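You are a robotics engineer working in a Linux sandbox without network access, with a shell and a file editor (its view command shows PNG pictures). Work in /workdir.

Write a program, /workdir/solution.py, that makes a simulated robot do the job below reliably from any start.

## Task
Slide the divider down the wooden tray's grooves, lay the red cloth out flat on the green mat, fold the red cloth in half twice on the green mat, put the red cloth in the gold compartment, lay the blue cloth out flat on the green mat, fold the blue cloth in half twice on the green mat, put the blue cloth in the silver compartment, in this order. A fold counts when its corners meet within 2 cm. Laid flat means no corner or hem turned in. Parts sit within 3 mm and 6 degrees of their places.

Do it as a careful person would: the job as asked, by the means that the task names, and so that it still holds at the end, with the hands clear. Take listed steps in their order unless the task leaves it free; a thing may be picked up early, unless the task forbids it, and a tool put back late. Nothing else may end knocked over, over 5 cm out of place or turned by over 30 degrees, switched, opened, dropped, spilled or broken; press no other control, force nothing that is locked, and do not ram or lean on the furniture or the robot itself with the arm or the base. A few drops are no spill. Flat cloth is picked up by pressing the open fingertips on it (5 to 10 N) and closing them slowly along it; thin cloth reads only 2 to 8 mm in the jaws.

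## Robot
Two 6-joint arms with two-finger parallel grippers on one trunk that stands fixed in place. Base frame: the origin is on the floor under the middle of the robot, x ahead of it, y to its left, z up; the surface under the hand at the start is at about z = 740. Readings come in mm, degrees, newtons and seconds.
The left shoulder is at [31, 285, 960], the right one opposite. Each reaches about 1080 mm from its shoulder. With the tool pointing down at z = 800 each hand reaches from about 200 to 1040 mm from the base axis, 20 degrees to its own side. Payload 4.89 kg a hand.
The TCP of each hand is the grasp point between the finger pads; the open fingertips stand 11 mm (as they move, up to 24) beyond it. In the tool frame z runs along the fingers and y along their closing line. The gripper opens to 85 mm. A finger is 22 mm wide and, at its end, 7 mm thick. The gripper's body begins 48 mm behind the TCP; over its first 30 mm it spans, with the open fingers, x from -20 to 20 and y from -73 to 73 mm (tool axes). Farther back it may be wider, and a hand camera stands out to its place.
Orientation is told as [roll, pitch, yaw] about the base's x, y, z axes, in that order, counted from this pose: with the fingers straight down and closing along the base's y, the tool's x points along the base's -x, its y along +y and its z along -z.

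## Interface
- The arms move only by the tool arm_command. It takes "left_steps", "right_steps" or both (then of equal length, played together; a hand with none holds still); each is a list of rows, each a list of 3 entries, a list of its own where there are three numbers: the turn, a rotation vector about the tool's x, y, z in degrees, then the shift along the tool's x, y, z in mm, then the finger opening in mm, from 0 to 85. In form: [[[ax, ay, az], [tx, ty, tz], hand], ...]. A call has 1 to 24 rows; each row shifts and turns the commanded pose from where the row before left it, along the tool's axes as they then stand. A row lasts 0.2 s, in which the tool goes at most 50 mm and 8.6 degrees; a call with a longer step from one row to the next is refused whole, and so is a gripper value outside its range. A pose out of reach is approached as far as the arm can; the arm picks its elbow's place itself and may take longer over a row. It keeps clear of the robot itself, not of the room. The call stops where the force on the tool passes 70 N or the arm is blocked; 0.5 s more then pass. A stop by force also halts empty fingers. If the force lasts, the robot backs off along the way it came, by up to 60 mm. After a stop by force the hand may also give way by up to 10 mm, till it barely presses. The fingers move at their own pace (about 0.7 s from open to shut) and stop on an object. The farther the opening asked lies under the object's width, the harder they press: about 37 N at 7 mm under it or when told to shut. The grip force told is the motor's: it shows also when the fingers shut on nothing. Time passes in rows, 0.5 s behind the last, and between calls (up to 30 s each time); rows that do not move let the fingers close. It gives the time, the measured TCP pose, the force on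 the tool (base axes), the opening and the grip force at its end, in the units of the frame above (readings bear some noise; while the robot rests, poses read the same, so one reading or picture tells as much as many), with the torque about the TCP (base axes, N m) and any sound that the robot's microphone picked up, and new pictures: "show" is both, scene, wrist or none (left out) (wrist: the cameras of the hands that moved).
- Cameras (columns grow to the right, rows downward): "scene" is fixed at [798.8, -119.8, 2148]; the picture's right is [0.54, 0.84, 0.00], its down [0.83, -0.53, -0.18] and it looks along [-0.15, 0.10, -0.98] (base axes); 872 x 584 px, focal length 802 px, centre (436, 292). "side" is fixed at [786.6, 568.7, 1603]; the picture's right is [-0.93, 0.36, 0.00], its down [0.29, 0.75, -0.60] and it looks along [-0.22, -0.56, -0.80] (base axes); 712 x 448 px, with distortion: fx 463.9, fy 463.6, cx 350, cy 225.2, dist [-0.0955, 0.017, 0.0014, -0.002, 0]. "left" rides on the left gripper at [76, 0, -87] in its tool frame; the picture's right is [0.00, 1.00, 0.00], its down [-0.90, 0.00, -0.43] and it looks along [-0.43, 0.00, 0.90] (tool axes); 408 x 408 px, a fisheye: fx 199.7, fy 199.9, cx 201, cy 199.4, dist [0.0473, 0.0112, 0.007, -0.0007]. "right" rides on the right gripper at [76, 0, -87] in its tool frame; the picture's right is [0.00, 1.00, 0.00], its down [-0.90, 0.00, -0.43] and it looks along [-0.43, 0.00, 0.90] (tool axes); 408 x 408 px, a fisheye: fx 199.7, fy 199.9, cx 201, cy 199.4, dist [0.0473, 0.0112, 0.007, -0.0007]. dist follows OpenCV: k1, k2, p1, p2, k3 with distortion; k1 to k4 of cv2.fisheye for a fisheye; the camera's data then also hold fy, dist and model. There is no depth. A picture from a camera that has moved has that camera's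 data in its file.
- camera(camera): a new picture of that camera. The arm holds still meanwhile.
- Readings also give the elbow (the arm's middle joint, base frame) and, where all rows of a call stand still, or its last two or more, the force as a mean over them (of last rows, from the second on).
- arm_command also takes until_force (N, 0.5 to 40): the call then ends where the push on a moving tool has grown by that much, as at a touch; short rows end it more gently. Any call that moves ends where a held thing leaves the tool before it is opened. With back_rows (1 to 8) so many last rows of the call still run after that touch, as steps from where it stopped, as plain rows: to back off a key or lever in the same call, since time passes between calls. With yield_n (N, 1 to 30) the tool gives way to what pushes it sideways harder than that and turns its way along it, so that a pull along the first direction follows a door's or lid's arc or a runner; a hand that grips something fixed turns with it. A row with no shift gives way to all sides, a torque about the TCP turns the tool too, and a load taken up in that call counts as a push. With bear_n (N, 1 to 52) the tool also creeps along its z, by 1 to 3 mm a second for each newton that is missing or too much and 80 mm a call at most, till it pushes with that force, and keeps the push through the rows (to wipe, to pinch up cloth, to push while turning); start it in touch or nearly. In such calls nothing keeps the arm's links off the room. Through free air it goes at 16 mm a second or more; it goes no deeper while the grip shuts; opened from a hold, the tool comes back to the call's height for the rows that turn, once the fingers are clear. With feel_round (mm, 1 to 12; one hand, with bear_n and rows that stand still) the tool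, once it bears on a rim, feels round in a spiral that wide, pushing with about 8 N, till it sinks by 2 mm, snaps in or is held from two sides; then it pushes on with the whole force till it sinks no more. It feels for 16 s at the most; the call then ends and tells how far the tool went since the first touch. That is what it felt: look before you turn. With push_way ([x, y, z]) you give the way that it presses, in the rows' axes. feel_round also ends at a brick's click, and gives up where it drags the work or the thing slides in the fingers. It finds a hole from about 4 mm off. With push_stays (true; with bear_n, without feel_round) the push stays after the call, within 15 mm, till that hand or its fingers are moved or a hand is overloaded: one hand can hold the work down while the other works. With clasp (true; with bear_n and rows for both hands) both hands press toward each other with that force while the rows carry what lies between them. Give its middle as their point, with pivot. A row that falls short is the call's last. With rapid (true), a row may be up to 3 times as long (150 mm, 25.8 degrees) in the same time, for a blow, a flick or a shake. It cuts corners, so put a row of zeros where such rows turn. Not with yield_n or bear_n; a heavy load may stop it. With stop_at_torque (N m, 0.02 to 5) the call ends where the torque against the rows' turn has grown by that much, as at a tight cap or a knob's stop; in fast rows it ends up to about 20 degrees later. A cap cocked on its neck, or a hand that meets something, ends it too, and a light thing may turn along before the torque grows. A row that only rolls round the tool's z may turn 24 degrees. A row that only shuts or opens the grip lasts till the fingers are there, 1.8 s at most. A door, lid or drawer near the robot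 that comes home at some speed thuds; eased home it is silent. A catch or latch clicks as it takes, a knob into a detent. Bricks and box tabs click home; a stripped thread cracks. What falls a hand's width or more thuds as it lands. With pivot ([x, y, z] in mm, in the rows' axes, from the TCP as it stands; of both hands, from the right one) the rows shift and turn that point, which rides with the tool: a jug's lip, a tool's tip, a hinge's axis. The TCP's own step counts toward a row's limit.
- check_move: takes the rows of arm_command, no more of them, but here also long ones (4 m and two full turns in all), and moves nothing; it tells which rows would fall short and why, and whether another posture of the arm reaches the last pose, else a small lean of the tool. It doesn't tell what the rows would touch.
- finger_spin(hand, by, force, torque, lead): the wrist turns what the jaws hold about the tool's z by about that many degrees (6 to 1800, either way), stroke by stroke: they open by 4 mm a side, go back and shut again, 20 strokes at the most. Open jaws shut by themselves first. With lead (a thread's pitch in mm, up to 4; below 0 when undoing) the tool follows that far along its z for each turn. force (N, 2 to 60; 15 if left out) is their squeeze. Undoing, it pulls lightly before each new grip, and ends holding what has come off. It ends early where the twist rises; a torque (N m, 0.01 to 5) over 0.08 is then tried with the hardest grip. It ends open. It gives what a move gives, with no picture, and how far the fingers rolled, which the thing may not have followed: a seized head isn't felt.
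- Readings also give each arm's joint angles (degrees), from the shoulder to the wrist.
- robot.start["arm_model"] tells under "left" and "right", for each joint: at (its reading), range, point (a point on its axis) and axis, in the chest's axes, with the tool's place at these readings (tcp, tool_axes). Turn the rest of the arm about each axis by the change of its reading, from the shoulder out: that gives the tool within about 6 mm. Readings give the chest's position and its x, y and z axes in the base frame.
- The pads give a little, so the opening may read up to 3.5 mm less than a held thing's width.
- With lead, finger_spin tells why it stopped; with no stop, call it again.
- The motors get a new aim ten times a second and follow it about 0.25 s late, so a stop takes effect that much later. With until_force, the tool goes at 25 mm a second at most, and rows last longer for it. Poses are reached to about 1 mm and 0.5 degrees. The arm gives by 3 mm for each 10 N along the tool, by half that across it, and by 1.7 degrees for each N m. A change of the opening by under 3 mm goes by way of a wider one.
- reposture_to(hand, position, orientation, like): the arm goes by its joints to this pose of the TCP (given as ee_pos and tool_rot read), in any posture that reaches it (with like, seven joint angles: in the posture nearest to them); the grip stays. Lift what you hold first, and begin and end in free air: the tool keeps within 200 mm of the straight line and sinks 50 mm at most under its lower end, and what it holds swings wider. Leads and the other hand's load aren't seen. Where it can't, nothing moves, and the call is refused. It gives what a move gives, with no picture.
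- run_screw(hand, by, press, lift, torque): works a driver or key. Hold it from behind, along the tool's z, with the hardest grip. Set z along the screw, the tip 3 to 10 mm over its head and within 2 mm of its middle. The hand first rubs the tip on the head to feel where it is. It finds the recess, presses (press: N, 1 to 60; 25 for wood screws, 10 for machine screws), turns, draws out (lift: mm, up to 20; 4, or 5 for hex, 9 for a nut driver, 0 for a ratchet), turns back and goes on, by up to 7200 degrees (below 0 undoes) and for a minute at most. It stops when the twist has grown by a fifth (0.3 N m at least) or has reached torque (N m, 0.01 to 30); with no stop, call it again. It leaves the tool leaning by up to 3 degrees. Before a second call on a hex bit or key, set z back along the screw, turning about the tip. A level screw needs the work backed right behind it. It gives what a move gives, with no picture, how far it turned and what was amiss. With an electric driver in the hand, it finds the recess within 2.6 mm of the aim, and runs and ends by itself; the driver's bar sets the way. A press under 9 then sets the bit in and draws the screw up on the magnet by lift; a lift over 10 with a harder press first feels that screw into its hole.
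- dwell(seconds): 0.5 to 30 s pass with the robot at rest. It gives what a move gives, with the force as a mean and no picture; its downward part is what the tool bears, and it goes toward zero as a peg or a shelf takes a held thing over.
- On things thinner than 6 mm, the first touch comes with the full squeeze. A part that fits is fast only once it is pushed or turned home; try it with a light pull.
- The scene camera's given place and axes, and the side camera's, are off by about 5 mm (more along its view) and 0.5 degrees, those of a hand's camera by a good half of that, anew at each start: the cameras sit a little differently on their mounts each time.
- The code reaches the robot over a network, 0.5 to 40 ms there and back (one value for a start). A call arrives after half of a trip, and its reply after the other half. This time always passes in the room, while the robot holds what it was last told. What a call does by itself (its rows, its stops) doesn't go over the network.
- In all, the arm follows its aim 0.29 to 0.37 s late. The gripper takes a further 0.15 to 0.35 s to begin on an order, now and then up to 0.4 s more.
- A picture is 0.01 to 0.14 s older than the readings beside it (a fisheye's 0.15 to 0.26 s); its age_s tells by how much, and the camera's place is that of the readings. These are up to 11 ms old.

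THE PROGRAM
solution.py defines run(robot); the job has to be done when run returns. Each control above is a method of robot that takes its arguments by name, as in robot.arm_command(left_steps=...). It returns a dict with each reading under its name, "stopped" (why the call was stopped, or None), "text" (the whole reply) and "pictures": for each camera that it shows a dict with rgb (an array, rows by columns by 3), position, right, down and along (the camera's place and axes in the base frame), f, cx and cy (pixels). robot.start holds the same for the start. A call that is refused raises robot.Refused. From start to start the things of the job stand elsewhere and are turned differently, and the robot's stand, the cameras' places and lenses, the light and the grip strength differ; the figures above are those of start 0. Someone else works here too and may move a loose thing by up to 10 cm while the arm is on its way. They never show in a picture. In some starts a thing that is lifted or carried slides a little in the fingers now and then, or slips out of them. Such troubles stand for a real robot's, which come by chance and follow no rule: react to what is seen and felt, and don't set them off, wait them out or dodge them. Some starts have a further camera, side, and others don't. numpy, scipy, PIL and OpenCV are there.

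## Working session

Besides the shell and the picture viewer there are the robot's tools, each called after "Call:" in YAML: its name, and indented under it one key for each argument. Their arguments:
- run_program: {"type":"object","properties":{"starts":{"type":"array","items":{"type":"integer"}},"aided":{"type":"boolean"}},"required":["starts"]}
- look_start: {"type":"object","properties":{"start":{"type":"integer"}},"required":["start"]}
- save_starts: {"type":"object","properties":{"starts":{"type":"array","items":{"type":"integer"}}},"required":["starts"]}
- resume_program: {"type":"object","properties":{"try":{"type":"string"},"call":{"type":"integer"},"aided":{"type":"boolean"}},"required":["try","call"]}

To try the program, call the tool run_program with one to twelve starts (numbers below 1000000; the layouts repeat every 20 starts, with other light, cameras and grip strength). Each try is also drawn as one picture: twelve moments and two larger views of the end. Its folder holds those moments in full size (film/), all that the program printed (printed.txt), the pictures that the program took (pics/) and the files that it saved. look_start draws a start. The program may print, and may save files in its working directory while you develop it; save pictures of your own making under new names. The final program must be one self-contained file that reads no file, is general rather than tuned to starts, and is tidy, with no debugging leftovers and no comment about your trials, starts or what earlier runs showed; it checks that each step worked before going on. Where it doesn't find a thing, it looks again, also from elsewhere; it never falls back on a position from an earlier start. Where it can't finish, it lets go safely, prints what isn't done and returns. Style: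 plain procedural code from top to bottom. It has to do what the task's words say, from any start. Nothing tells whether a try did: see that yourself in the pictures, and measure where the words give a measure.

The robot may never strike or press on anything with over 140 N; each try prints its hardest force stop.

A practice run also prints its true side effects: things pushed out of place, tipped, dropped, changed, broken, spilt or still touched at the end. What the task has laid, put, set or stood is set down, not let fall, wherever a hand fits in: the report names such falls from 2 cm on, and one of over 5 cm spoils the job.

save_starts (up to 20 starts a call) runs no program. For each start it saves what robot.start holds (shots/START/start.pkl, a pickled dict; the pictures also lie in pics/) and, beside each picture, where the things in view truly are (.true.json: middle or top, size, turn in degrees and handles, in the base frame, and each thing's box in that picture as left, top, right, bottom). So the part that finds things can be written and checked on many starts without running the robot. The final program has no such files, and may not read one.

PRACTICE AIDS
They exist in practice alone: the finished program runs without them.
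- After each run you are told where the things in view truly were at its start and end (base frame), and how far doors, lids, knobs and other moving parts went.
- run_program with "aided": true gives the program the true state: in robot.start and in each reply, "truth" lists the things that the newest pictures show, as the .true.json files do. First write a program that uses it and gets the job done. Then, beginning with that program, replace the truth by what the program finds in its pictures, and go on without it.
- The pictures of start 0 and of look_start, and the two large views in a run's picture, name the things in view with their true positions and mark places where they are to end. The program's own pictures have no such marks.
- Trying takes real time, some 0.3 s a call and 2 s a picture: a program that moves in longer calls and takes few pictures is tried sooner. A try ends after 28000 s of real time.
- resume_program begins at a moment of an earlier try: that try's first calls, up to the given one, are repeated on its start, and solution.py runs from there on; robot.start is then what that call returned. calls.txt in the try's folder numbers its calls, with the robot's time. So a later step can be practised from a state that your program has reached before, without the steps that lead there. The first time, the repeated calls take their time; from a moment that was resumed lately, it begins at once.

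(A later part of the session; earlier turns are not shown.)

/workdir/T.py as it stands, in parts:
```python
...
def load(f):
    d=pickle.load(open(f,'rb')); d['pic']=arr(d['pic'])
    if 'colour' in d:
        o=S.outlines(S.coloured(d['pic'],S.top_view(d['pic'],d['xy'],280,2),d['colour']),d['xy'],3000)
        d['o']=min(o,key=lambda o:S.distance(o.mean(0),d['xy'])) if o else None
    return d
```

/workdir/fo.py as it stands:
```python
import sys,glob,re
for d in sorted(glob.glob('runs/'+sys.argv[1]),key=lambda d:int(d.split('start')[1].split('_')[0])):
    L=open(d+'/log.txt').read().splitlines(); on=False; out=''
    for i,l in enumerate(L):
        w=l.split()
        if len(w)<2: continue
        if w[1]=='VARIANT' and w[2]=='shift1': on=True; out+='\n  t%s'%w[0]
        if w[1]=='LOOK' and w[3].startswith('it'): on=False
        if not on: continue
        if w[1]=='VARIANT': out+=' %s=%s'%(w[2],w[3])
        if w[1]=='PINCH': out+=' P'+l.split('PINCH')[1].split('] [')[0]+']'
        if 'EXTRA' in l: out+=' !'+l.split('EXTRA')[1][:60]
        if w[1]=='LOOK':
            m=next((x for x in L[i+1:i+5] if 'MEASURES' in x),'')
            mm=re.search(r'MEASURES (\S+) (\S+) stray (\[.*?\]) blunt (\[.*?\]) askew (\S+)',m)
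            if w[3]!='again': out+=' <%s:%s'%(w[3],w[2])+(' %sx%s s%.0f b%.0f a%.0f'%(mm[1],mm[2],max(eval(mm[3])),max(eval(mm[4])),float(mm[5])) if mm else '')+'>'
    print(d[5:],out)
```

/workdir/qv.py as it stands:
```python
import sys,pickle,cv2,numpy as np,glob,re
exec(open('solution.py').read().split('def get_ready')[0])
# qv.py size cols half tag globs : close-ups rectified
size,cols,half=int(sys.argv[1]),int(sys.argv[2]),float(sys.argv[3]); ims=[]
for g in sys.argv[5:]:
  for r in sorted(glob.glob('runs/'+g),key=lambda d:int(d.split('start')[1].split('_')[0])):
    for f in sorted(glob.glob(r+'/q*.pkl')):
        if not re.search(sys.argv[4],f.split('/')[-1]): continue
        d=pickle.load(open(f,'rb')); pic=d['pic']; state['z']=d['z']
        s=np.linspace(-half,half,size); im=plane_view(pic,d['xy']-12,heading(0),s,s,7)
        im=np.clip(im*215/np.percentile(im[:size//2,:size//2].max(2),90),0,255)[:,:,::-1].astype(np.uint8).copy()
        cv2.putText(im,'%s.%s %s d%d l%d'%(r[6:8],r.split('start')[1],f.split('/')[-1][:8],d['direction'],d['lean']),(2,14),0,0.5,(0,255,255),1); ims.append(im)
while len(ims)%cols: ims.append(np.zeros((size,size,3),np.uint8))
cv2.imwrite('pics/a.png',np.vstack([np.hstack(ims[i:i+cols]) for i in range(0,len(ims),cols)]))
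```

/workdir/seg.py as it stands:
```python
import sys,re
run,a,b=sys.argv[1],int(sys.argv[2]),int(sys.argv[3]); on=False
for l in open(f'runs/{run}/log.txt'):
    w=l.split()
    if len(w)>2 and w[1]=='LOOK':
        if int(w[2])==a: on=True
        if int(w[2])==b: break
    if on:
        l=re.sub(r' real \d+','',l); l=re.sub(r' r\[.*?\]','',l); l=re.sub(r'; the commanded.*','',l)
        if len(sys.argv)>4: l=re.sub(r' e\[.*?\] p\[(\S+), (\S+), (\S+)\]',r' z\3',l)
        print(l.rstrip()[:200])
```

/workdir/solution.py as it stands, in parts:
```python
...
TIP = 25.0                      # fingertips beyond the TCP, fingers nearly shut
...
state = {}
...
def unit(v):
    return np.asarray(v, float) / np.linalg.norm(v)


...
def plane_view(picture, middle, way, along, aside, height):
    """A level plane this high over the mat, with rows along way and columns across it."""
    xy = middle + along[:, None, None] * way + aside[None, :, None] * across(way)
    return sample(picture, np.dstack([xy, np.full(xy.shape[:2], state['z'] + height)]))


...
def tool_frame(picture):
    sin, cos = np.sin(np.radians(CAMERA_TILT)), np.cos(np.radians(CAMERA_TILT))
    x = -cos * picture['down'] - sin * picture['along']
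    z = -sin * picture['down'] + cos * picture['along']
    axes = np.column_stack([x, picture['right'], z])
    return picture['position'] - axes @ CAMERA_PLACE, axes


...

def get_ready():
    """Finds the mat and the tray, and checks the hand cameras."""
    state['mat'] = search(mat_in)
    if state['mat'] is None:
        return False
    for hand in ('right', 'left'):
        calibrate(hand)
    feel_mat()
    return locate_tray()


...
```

View /workdir/pics/a.png

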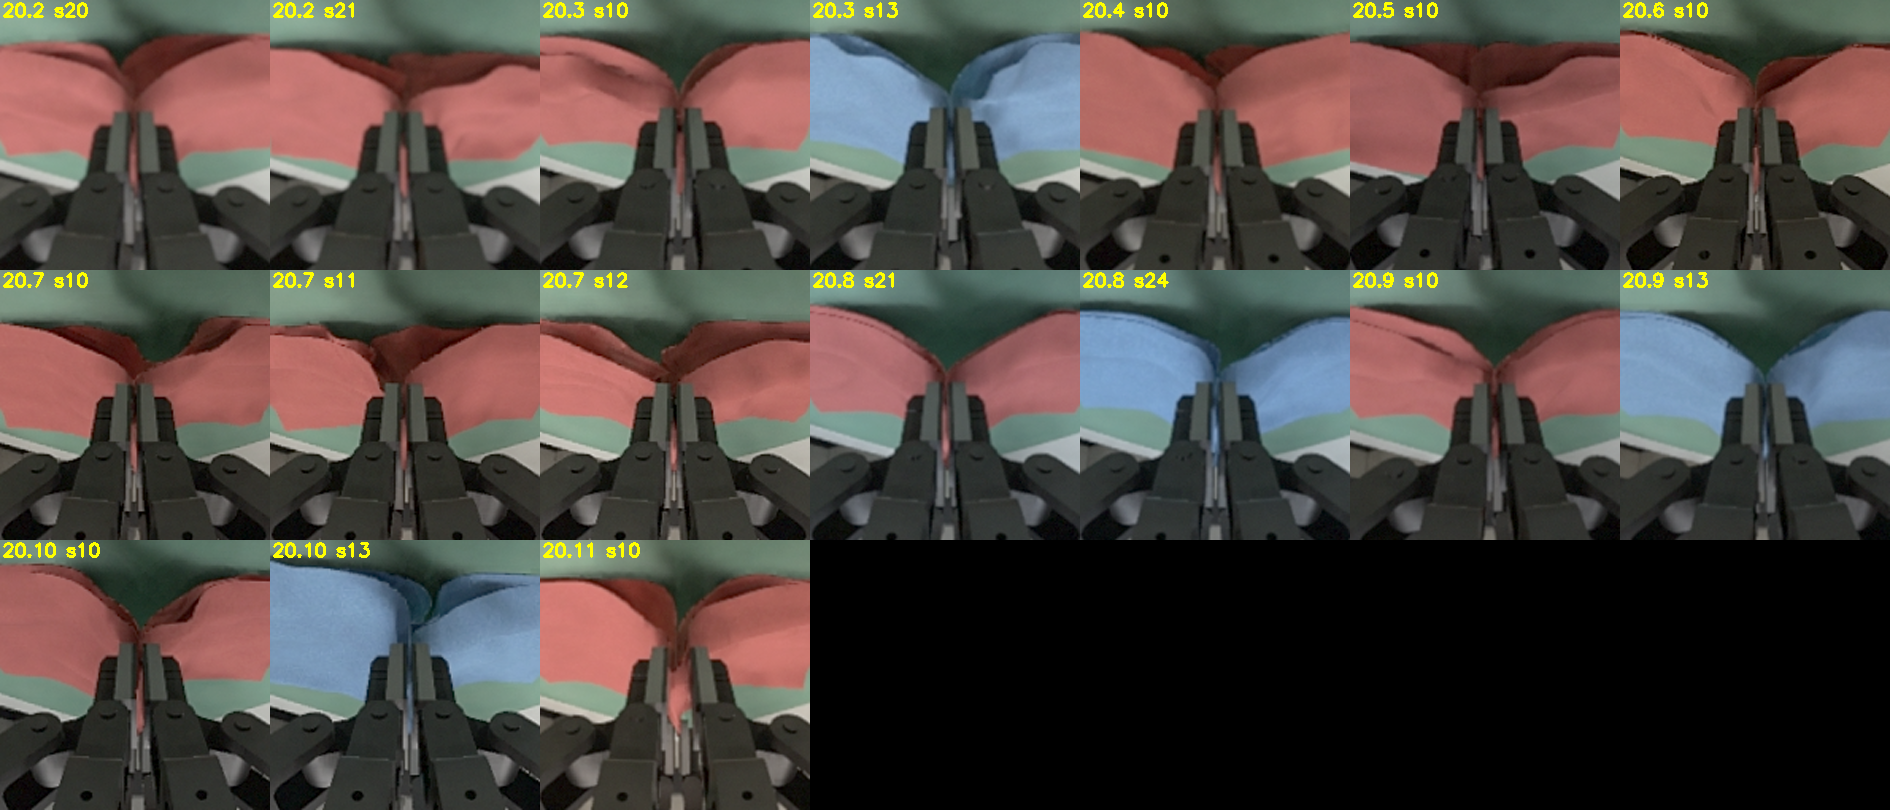

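```bash
cd /workdir; python3 qv.py 270 7 55 'strip' '020_*'
```

```text
(no output)
```

View /workdir/pics/a.png

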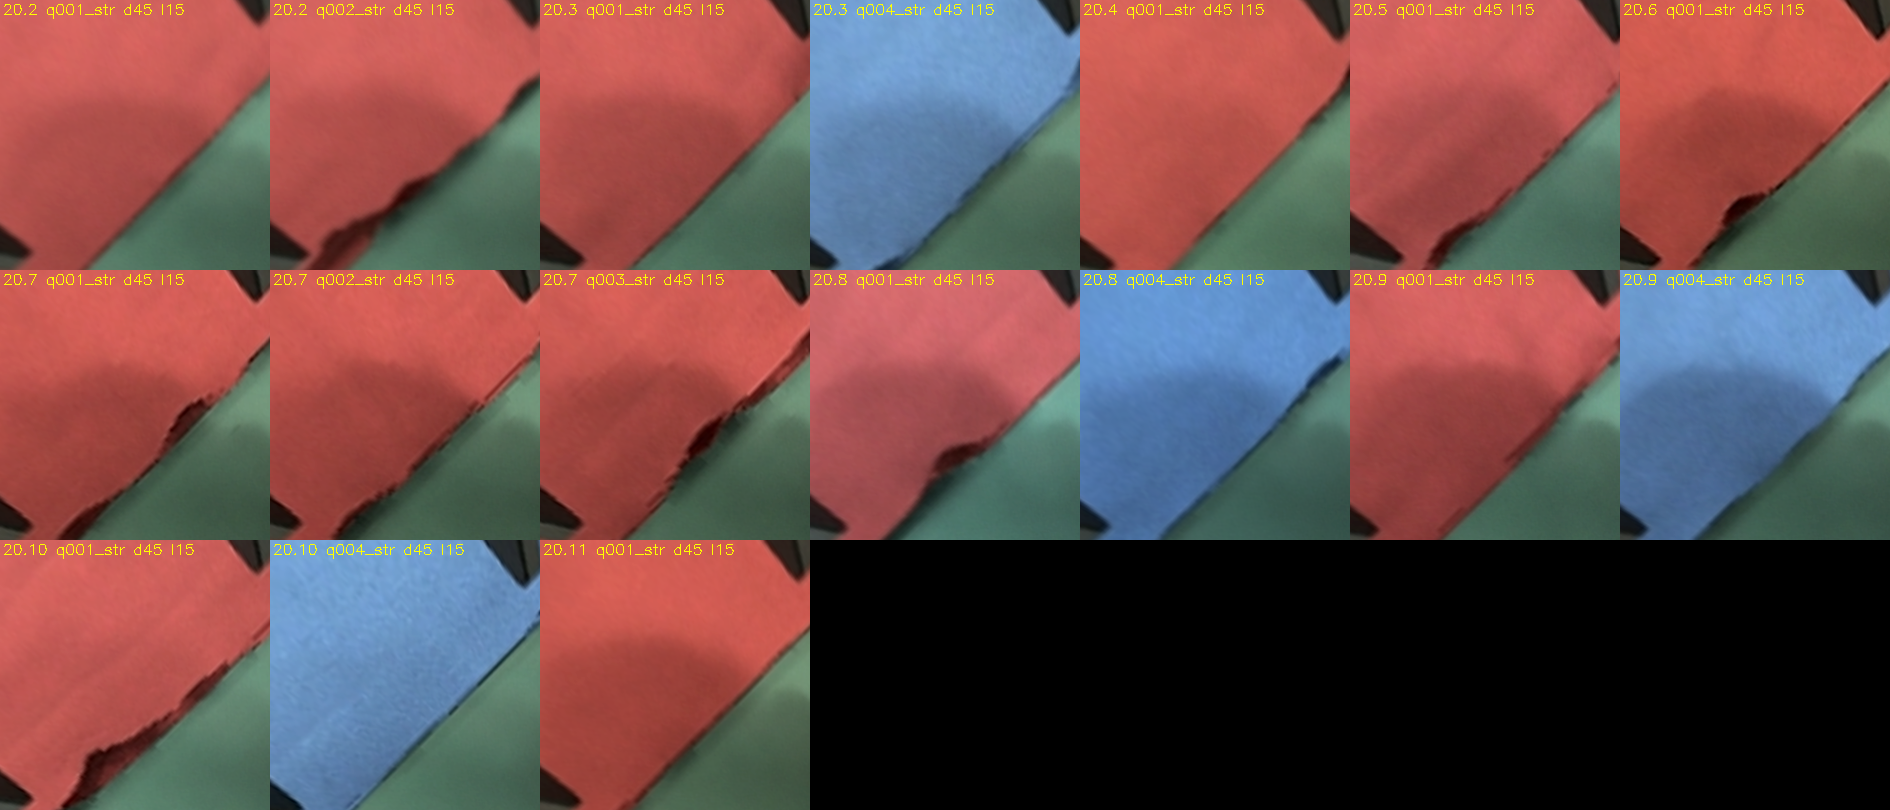

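```bash
cd /workdir; for s in 2 3 8 9 10; do grep -E "LOOK [0-9]+ (once|bared)|VARIANT slide" runs/020_start$s/log.txt; done; python3 seg.py 020_start9 9 10 z | cut -c1-220; python3 fo.py '016_*' | cut -c1-260
```

```text
 381.5 LOOK 12 once area 32016.7 box [263.4, 127.6] mid [615.6, 19.1] top 752.0
 381.5 VARIANT slide 12
 393.6 LOOK 13 bared area 32228.9 box [263.4, 127.3] mid [608.2, 13.8] top 753.0
 691.8 LOOK 25 once area 31870.5 box [262.4, 127.0] mid [612.3, 18.9] top 759.0
 691.8 VARIANT slide 12
 703.9 LOOK 26 bared area 32144.4 box [261.7, 128.1] mid [605.7, 11.5] top 762.0
 330.1 LOOK 11 once area 31873.0 box [261.2, 127.5] mid [610.9, 22.7] top 754.0
 330.1 VARIANT slide 8
 342.2 LOOK 12 bared area 31732.2 box [259.2, 126.3] mid [607.8, 18.5] top 755.0
 567.7 LOOK 22 once area 32289.5 box [259.1, 130.5] mid [613.1, 22.1] top 756.0
 567.7 VARIANT slide 12
 580.0 LOOK 23 bared area 32543.9 box [260.0, 129.3] mid [606.9, 15.8] top 749.0
 371.3 LOOK 12 once area 31464.1 box [260.0, 125.4] mid [615.9, 14.4] top 753.0
 371.3 VARIANT slide 12
 383.4 LOOK 13 bared area 31513.2 box [258.4, 126.2] mid [608.4, 8.9] top 753.0
 725.3 LOOK 28 once area 32923.9 box [262.3, 128.7] mid [616.8, 18.2] top 757.0
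 725.3 VARIANT slide 12
 737.4 LOOK 29 bared area 32708.9 box [261.6, 129.4] mid [610.8, 10.7] top 758.0
 268.7 LOOK 9 once area 31873.6 box [260.4, 126.8] mid [617.1, 20.2] top 753.0
 268.7 VARIANT slide 12
 281.4 LOOK 10 bared area 31875.8 box [258.8, 125.9] mid [611.0, 15.0] top 754.0
 541.4 LOOK 21 once area 33016.5 box [262.7, 129.5] mid [617.4, 20.5] top 751.0
 541.4 VARIANT slide 8
 554.2 LOOK 22 bared area 32975.9 box [262.3, 129.4] mid [613.0, 17.5] top 750.0
 353.0 LOOK 13 once area 31250.4 box [261.5, 125.8] mid [615.3, 22.0] top 754.0
 353.0 VARIANT slide 12
 365.6 LOOK 14 bared area 31452.1 box [261.5, 126.0] mid [610.7, 15.6] top 753.0
 761.1 LOOK 33 once area 32436.4 box [261.7, 128.9] mid [611.0, 20.4] top 752.0
 761.1 VARIANT slide 8
 773.3 LOOK 34 bared area 32433.3 box [260.2, 128.0] mid [607.1, 16.7] top 752.0
 268.7 LOOK 9 once area 31873.6 box [260.4, 126.8] mid [617.1, 20.2] top 753.0
 268.7 MEASURES 124.2 256.8 stray [1.8, 1.9, 1.0, 1.3] blunt [0.7, 0.7, 4.1, 2.3] askew 3.7 sides [255.3, 124.7, 258.2, 123.8]
 268.7 VARIANT slide 12
 269.8 move 1 | l z997.2 f[0, 0, 0] o13.8 g0
 272.3 move 9 | r z807.2 f[0, 0, 0] o40.0 g0
 273.4 move 2 | r z769.8 f[1, -1, 0] o40.0 g0
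 274.5 move 2 | r z765.8 f[1, 0, 0] o40.0 g0
 275.6 move 2 | r z765.3 f[-1, 0, 7] o40.5 g1
 277.1 move 4 | r z765.4 f[2, 1, 3] o40.5 g1
 279.1 move 3 | r z863.3 f[-1, 0, 0] o85.3 g0
 281.4 move 8 | r z933.1 f[0, 1, 0] o85.3 g0 | l z999.6 f[-1, 0, 0] o13.8 g0
016_start0 
  t205.3 shift1=8 last=12 P [1.7, 1.8] <once:10 126.4x257.4 s6 b9 a6> opening2=42 lean=30 inset=3 last=5.5 P [2.5, 2.4] <after:11 125.7x135.1 s8 b10 a6> opening3=28 tilt3=3 last=12 P [2.5, 2.5] path=plumb <stowed:13 120.6x121.1 s6 b8 a2>
016_start1 
016_start2 
016_start3 
  t163.0 shift1=5 last=5.5 P [8.4, 1.8] <once:8 128.3x255.2 s4 b6 a6> opening2=42 lean=30 inset=3 last=5.5 P [2.0, 2.2] <after:9 128.6x136.4 s5 b7 a1> opening3=34 tilt3=3 last=12 P [1.8, 2.3] path=plumb <stowed:11 120.6x138.6 s10 b12 a9>
016_start4 
  t253.5 shift1=5 last=12 P [1.9, 2.0] <once:12 128.5x257.0 s7 b8 a1> opening2=42 lean=30 inset=0 last=12 P [2.5, 2.2] <after:13 129.4x130.5 s8 b8 a0> opening3=28 tilt3=3 last=5.5 P [3.2, 6.6] path=rim <stowed:15 125.4x127.8 s8 b9 a0>
016_start5 
016_start6 
  t156.3 shift1=8 last=5.5 P [6.6, 1.6] <once:8 126.5x260.4 s8 b10 a4> opening2=42 lean=30 inset=0 last=12 P [3.1, 2.1] <after:9 128.1x130.6 s6 b7 a4> opening3=34 tilt3=3 last=5.5 P [2.8, 2.8] path=rim <stowed:11 125.2x125.5 s4 b5 a1>
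  t409.3 shift1=5 last=12 P [1.5, 1.5] <once:21 127.1x255.7 s2 b3 a1> opening2=42 lean=20 inset=3 last=12 P [8.8, 1.7] <after:22 144.6x154.4 s19 b34 a61>
016_start7 
  t165.0 shift1=8 last=5.5 P [1.9, 2.1] <once:8 136.1x254.4 s3 b2 a5> opening2=34 lean=30 inset=3 last=12 P [1.7, 2.3] <after:9 127.5x140.4 s3 b6 a1> opening3=34 tilt3=3 last=5.5 P [2.5, 2.8] path=rim <stowed:11 123.0x134.2 s7 b8 a0>
016_start8 
  t157.5 shift1=5 last=12 P [2.2, 1.8] <once:7 125.0x256.1 s3 b5 a1> opening2=42 lean=20 inset=0 last=12 P [6.3, 2.5] <after:8 125.0x133.5 s6 b7 a3> opening3=34 tilt3=3 last=12 P [2.8, 2.5] path=rim <stowed:10 122.3x124.1 s5 b6 a3>
  t400.4 shift1=8 last=5.5 P [2.1, 2.0] <once:18 137.1x258.0 s5 b7 a1> opening2=42 lean=20 inset=3 last=5.5 P [2.1, 2.1] <after:19 131.6x143.7 s6 b8 a7> opening3=34 tilt3=3 last=12 P [2.3, 2.8] path=plumb ! right hand out of reach, approached as far as the arm
016_start9 
  t155.3 shift1=5 last=12 P [8.9, 1.7] <once:7 125.3x258.2 s5 b8 a1> opening2=34 lean=30 inset=3 last=5.5 P [1.6, 2.6] <after:8 133.9x142.5 s17 b18 a11>
016_start10 
016_start11 
```

```bash
cd /workdir; for r in 005 006 007 008 009 010 011 012 013 014 015 016; do f=$(ls -d runs/${r}_* | head -1); echo "== $r $(ls -d runs/${r}_* | wc -l)"; grep -o "variant([^)]*)" $f/solution.py | tr '\n' ' '; echo; done; for r in 012 013 014 015; do python3 fo.py "${r}_*" | grep -v "^0.._start[0-9]* $" | cut -c1-230 | head -20; done
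```

```text
== 005 8

== 006 1

== 007 1

== 008 9

== 009 12

== 010 12

== 011 3

== 012 12
variant(name, *choices) variant('stagger', 14, 17) variant('hem', (0, -14) variant('stagger2', 4, 12, 20) variant('opening2', 30, 38) variant('opening3', 26, 32) variant('tilt3', 0, -6) 
== 013 12
variant(name, *choices) variant('corner', (12, 26) variant('fold', 'zigzag', 'zigzag', 'middle') variant('opening1', 44, 54) variant('hem', (6, -3) variant('opening2', 40, 50) variant('opening3', 26, 32) variant('tilt3', 0, -6) 
== 014 12
variant(name, *choices) variant('pull', 4, 22) variant('wipe', 2.5, 4) variant('stagger', 7, 12) variant('opening1', 44, 54) variant('hem', (11, 0) variant('stagger2', 0, 6) variant('opening2', 40, 50) variant('opening3', 26, 32) variant('tilt3', 0, -6) 
== 015 12
variant(name, *choices) variant('pull', 0, 12) variant('opening1', 34, 44) variant('opening2', 24, 32) variant('over', 0, 6) variant('opening3', 28, 34) variant('sense', 1, 1, -1) 
== 016 12
variant(name, *choices) variant('last', 5.5, 12) variant('pull', 0, 12) variant('shift1', 5, 8) variant('opening2', 34, 42) variant('lean', 20, 30) variant('inset', 0, 3) variant('opening3', 28, 34) variant('tilt3', 3, 6) variant('path', 'rim', 'rim', 'plumb') 
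```

```bash
cd /workdir; for r in 010 012 013 014; do f=$(ls -d runs/${r}_* | head -1); echo "== $r"; awk '/^def (fold_again|fold_second|second_fold|fold2)/,/^def (compartment|stow|put)/' $f/solution.py | head -40; done; nproc; free -g
```

```text
== 010
def fold_again(outline, hem, spine, slide, opening, force):
    corners, _ = four_corners(outline)
    middles = side_middles(corners)
    k = np.argmax(middles @ heading(45))
    middle, along = (middles[k] + middles[k - 2]) / 2, unit(middles[k] - middles[k - 2])
    band = outline[np.abs((outline - middle) @ across(along)) < opening / 2 + 7]
    reach = (band - middle) @ along
    a = middle + along * (np.median(reach[reach > 0]) - hem[1] - HALF_FINGER)
    b = middle + along * (np.median(reach[reach < 0]) + spine[1] + HALF_FINGER)
    spots, turn = side_by_side(a, b, (hem[0], spine[0]))
    if slide:
        xy, axes = spots['left']
        move({'left': [tip_pose(xy, 130, axes, opening)], 'right': [tip_pose(b - along * 100, 130, spots['right'][1], opening)]})
        touch({'left': (xy - along * 8, axes)}, opening, 4)
        move({'left': [shifted('left', -along * slide)]}, step=5, rest=1, bear_n=4)
        move({'left': [shifted('left', z=10), shifted('left', along * 20, 60)]})
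    return fold_over(spots, turn, opening, force, 0)


def stow(outline, goal, bite, opening, offset):
== 012
def fold_again(outline):
    """Halves it again: the left hand takes the lower layer by its free strip, the right hand the crease."""
    lean, inset = variant('hem', (0, -14), (6, -3), (11, 0))
    stagger = variant('stagger2', 4, 12, 20)
    opening = variant('opening2', 30, 38)
    middles = side_middles(four_corners(outline)[0])
    k = np.argmax(middles @ heading(45))
    along = unit(middles[k] - middles[k - 2])
    middle = (middles[k - 1] + middles[k - 3]) / 2 - across(along) * stagger / 2
    reach = (outline[np.abs((outline - middle) @ across(along)) < opening / 2 + 7] - middle) @ along
    a = middle + along * (np.median(reach[reach > 0]) - inset - HALF_FINGER)
    b = middle + along * (np.median(reach[reach < 0]) + 2 + HALF_FINGER)
    spots, turn = side_by_side(a, b, (lean, 10 if lean < 5 else 8))
    fold_over(spots, turn, opening, 8, 0)


def compartment(side):
== 013
def fold_again(outline):
    """Halves it again: the left hand takes the lower layer by its free strip, the right hand the crease."""
    lean, inset = variant('hem', (6, -3), (11, 0), (8, 1))
    stagger = 10
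    opening = variant('opening2', 40, 50)
    middles = side_middles(four_corners(outline)[0])
    k = np.argmax(middles @ heading(45))
    along = unit(middles[k] - middles[k - 2])
    middle = (middles[k - 1] + middles[k - 3]) / 2 - across(along) * stagger / 2
    reach = (outline[np.abs((outline - middle) @ across(along)) < opening / 2 + 7] - middle) @ along
    a = middle + along * (np.median(reach[reach > 0]) - inset - HALF_FINGER)
    b = middle + along * (np.median(reach[reach < 0]) + 2 + HALF_FINGER)
    spots, turn = side_by_side(a, b, (lean, 8))
    fold_over(spots, turn, opening, 8, 0)


def compartment(side):
== 014
def fold_again(outline):
    """Halves it again: the left hand takes the lower layer by its free strip, the right hand the crease."""
    lean, inset = variant('hem', (11, 0), (8, 1))
    stagger = variant('stagger2', 0, 6)
    opening = variant('opening2', 40, 50)
    middles = side_middles(four_corners(outline)[0])
    k = np.argmax(middles @ heading(45))
    along = unit(middles[k] - middles[k - 2])
    middle = (middles[k - 1] + middles[k - 3]) / 2 - across(along) * stagger / 2
    reach = (outline[np.abs((outline - middle) @ across(along)) < opening / 2 + 7] - middle) @ along
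    a = middle + along * (np.median(reach[reach > 0]) - inset - HALF_FINGER)
    b = middle + along * (np.median(reach[reach < 0]) + 2 + HALF_FINGER)
    spots, turn = side_by_side(a, b, (lean, 8))
    fold_over(spots, turn, opening, 8, 0)


def compartment(side):
2
               total        used        free      shared  buff/cache   available
Mem:               3           0           3           0           0           3
Swap:              0           0           0
```

```bash
cd /workdir; python3 tr.py 235 8 020_start4:26-33 020_start5:15-22 020_start8:4-11 020_start10:5-12
```

```text
(no output)
```

View /workdir/pics/a.png

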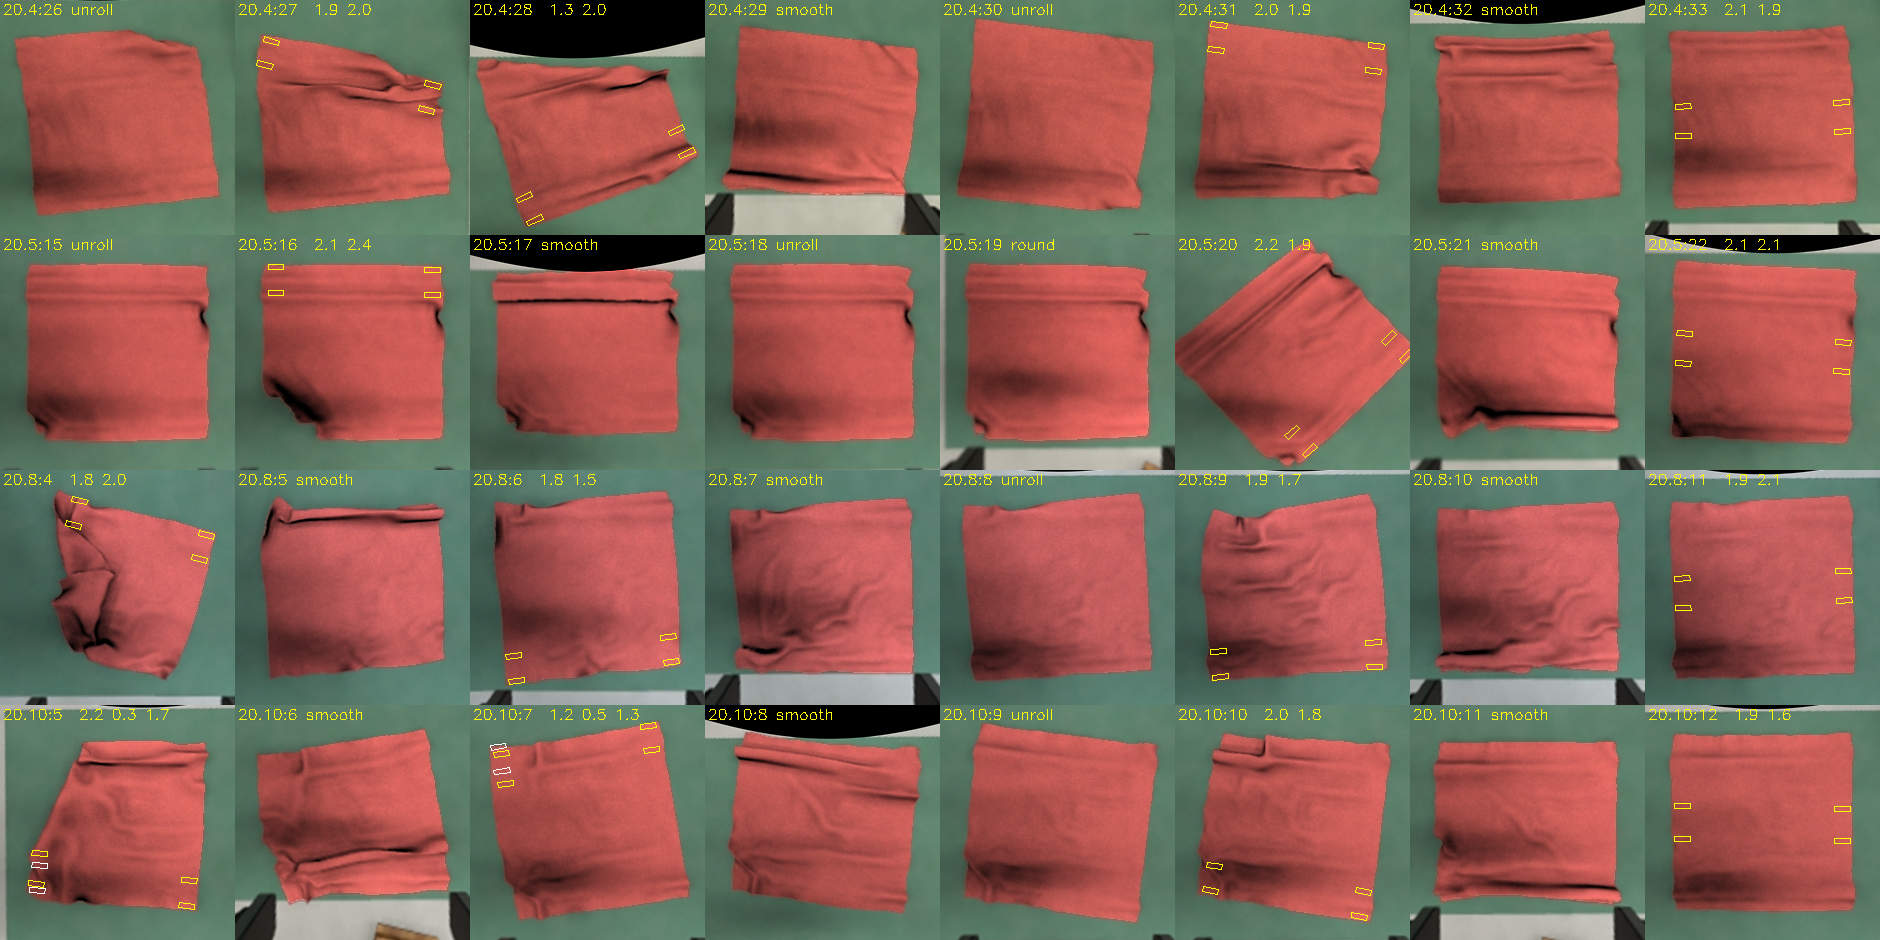

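```bash
cd /workdir; python3 tr.py 158 12 020_start0:2-37 020_start1:8-31 020_start11:12-35
```

```text
(no output)
```

View /workdir/pics/a.png

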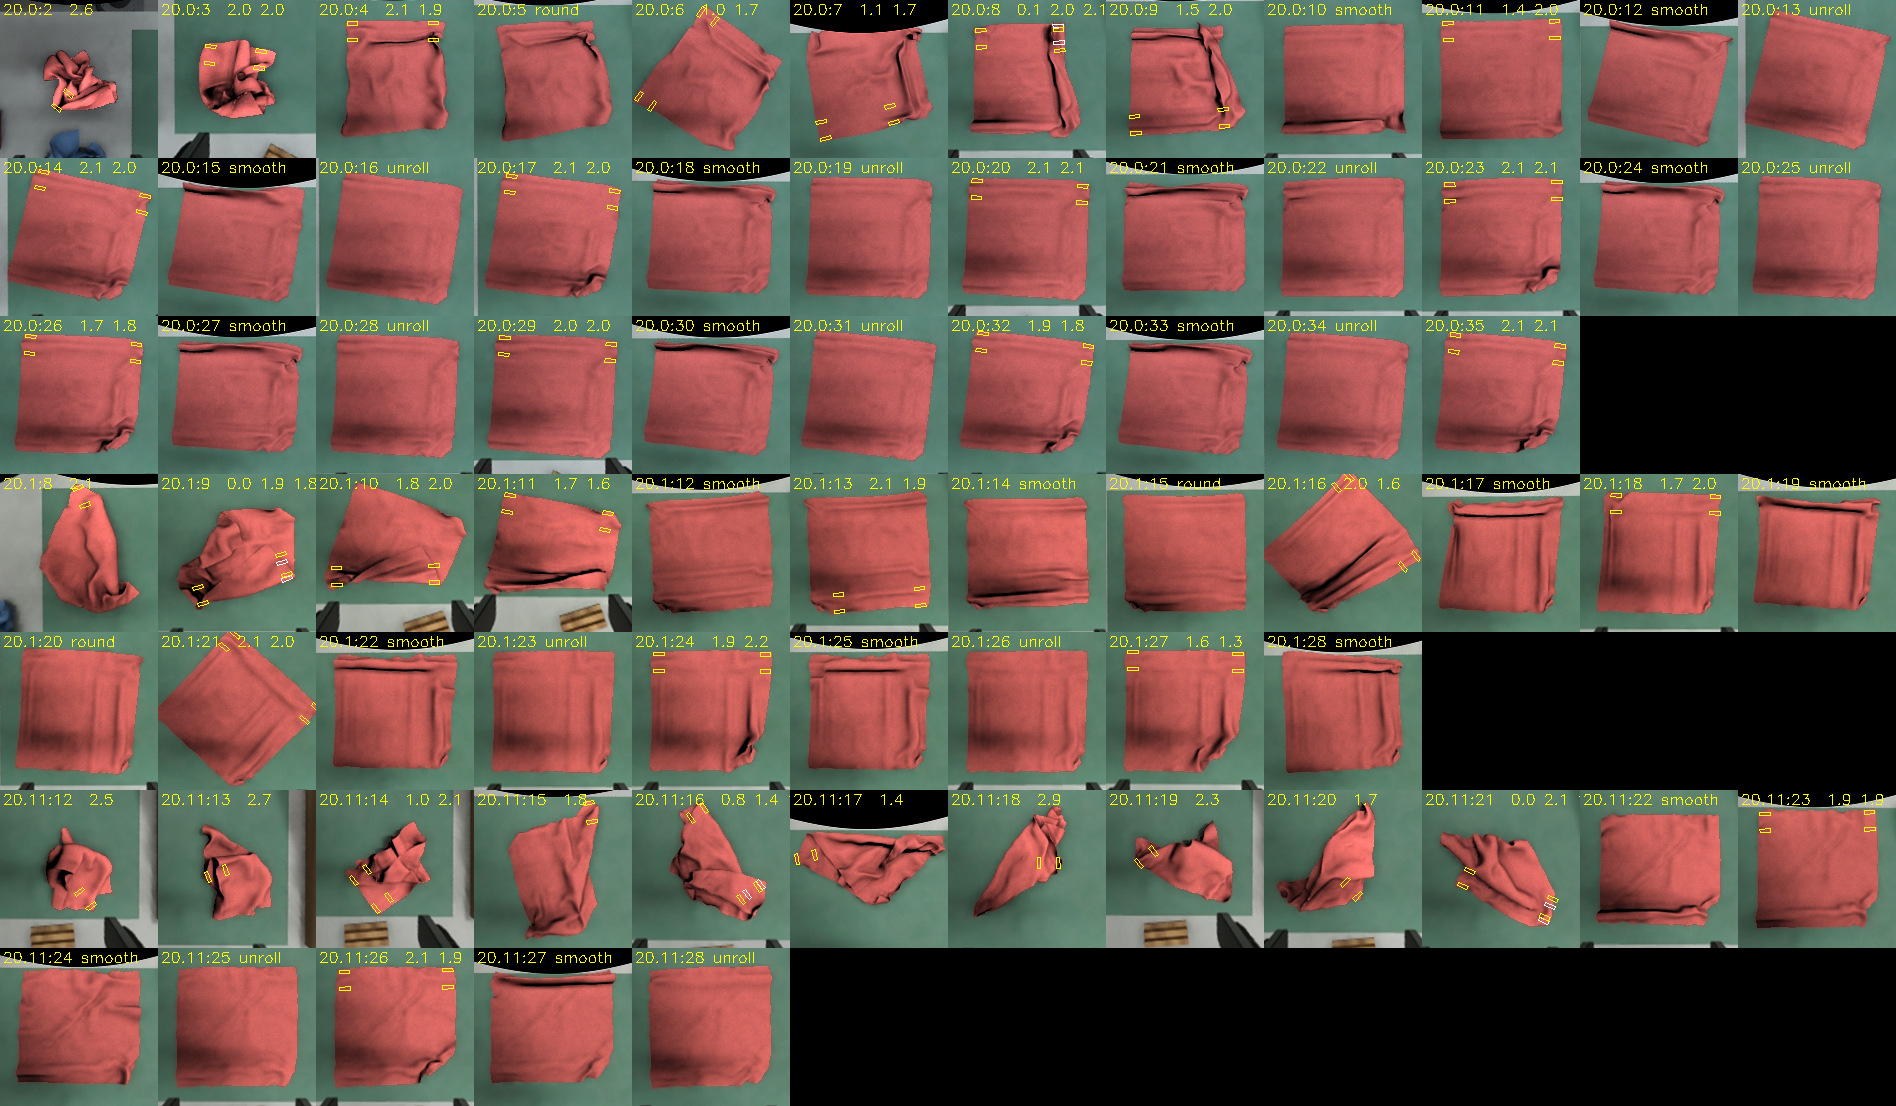

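```bash
cd /workdir; python3 pv.py 235 8 92 'again|stowed' '020_start3' '020_start8' '020_start9' '020_start10'; cp pics/a.png pics/b.png; python3 qv.py 235 8 45 'packet|tray' '020_*'; python3 -c "
import cv2,numpy as np
a=cv2.imread('pics/b.png');b=cv2.imread('pics/a.png');cv2.imwrite('pics/a.png',np.vstack([a,b]))"
```

```text
(no output)
```

View /workdir/pics/a.png

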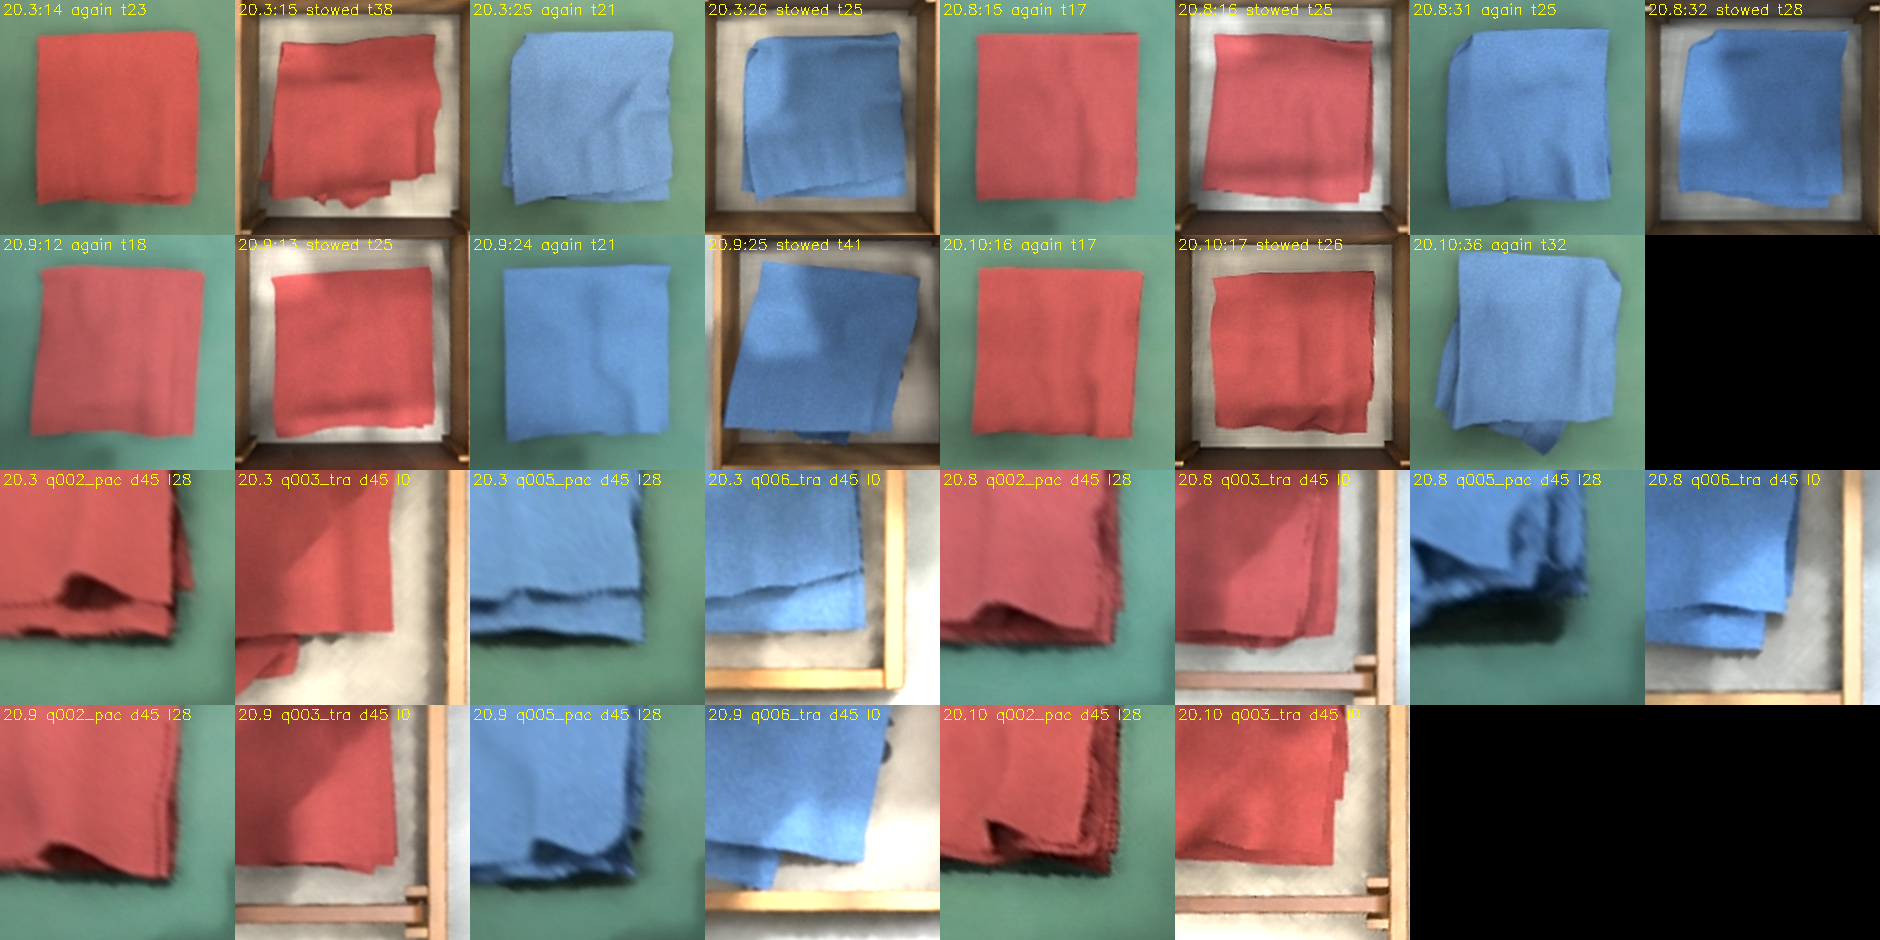

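```bash
cd /workdir; cat > lv.py <<'E'
import sys,pickle,cv2,numpy as np,glob,re
exec(open('solution.py').read().split('def get_ready')[0])
# lv.py size cols tag globs : rectified views of s*_tag pictures round the left fingertips
size,cols=int(sys.argv[1]),int(sys.argv[2]); ims=[]
for g in sys.argv[4:]:
  for r in sorted(glob.glob('runs/'+g),key=lambda d:int(d.split('start')[1].split('_')[0])):
    for f in sorted(glob.glob(r+'/s*_%s*.pkl'%sys.argv[3])):
        d=pickle.load(open(f,'rb')); pic=d['pic']; state['z']=d['z']
        p,R=tool_frame(pic); tip=(p+R[:,2]*TIP)[:2]; way=unit(R[:2,0])
        im=plane_view(pic,tip,-way,np.linspace(-40,130,size*17//30)[::-1],np.linspace(-150,150,size),2)
        im=(255*(np.clip(im,0,255)/255.)**0.7)[:,:,::-1].astype(np.uint8).copy()
        cv2.putText(im,'%s.%s %s'%(r[6:8],r.split('start')[1],f.split('/')[-1][:-4]),(2,14),0,0.5,(0,255,255),1); ims.append(im)
while len(ims)%cols: ims.append(ims[0]*0)
cv2.imwrite('pics/a.png',np.vstack([np.hstack(ims[i:i+cols]) for i in range(0,len(ims),cols)]))
E
python3 lv.py 370 5 lifted '020_*'
```

```text
(no output)
```

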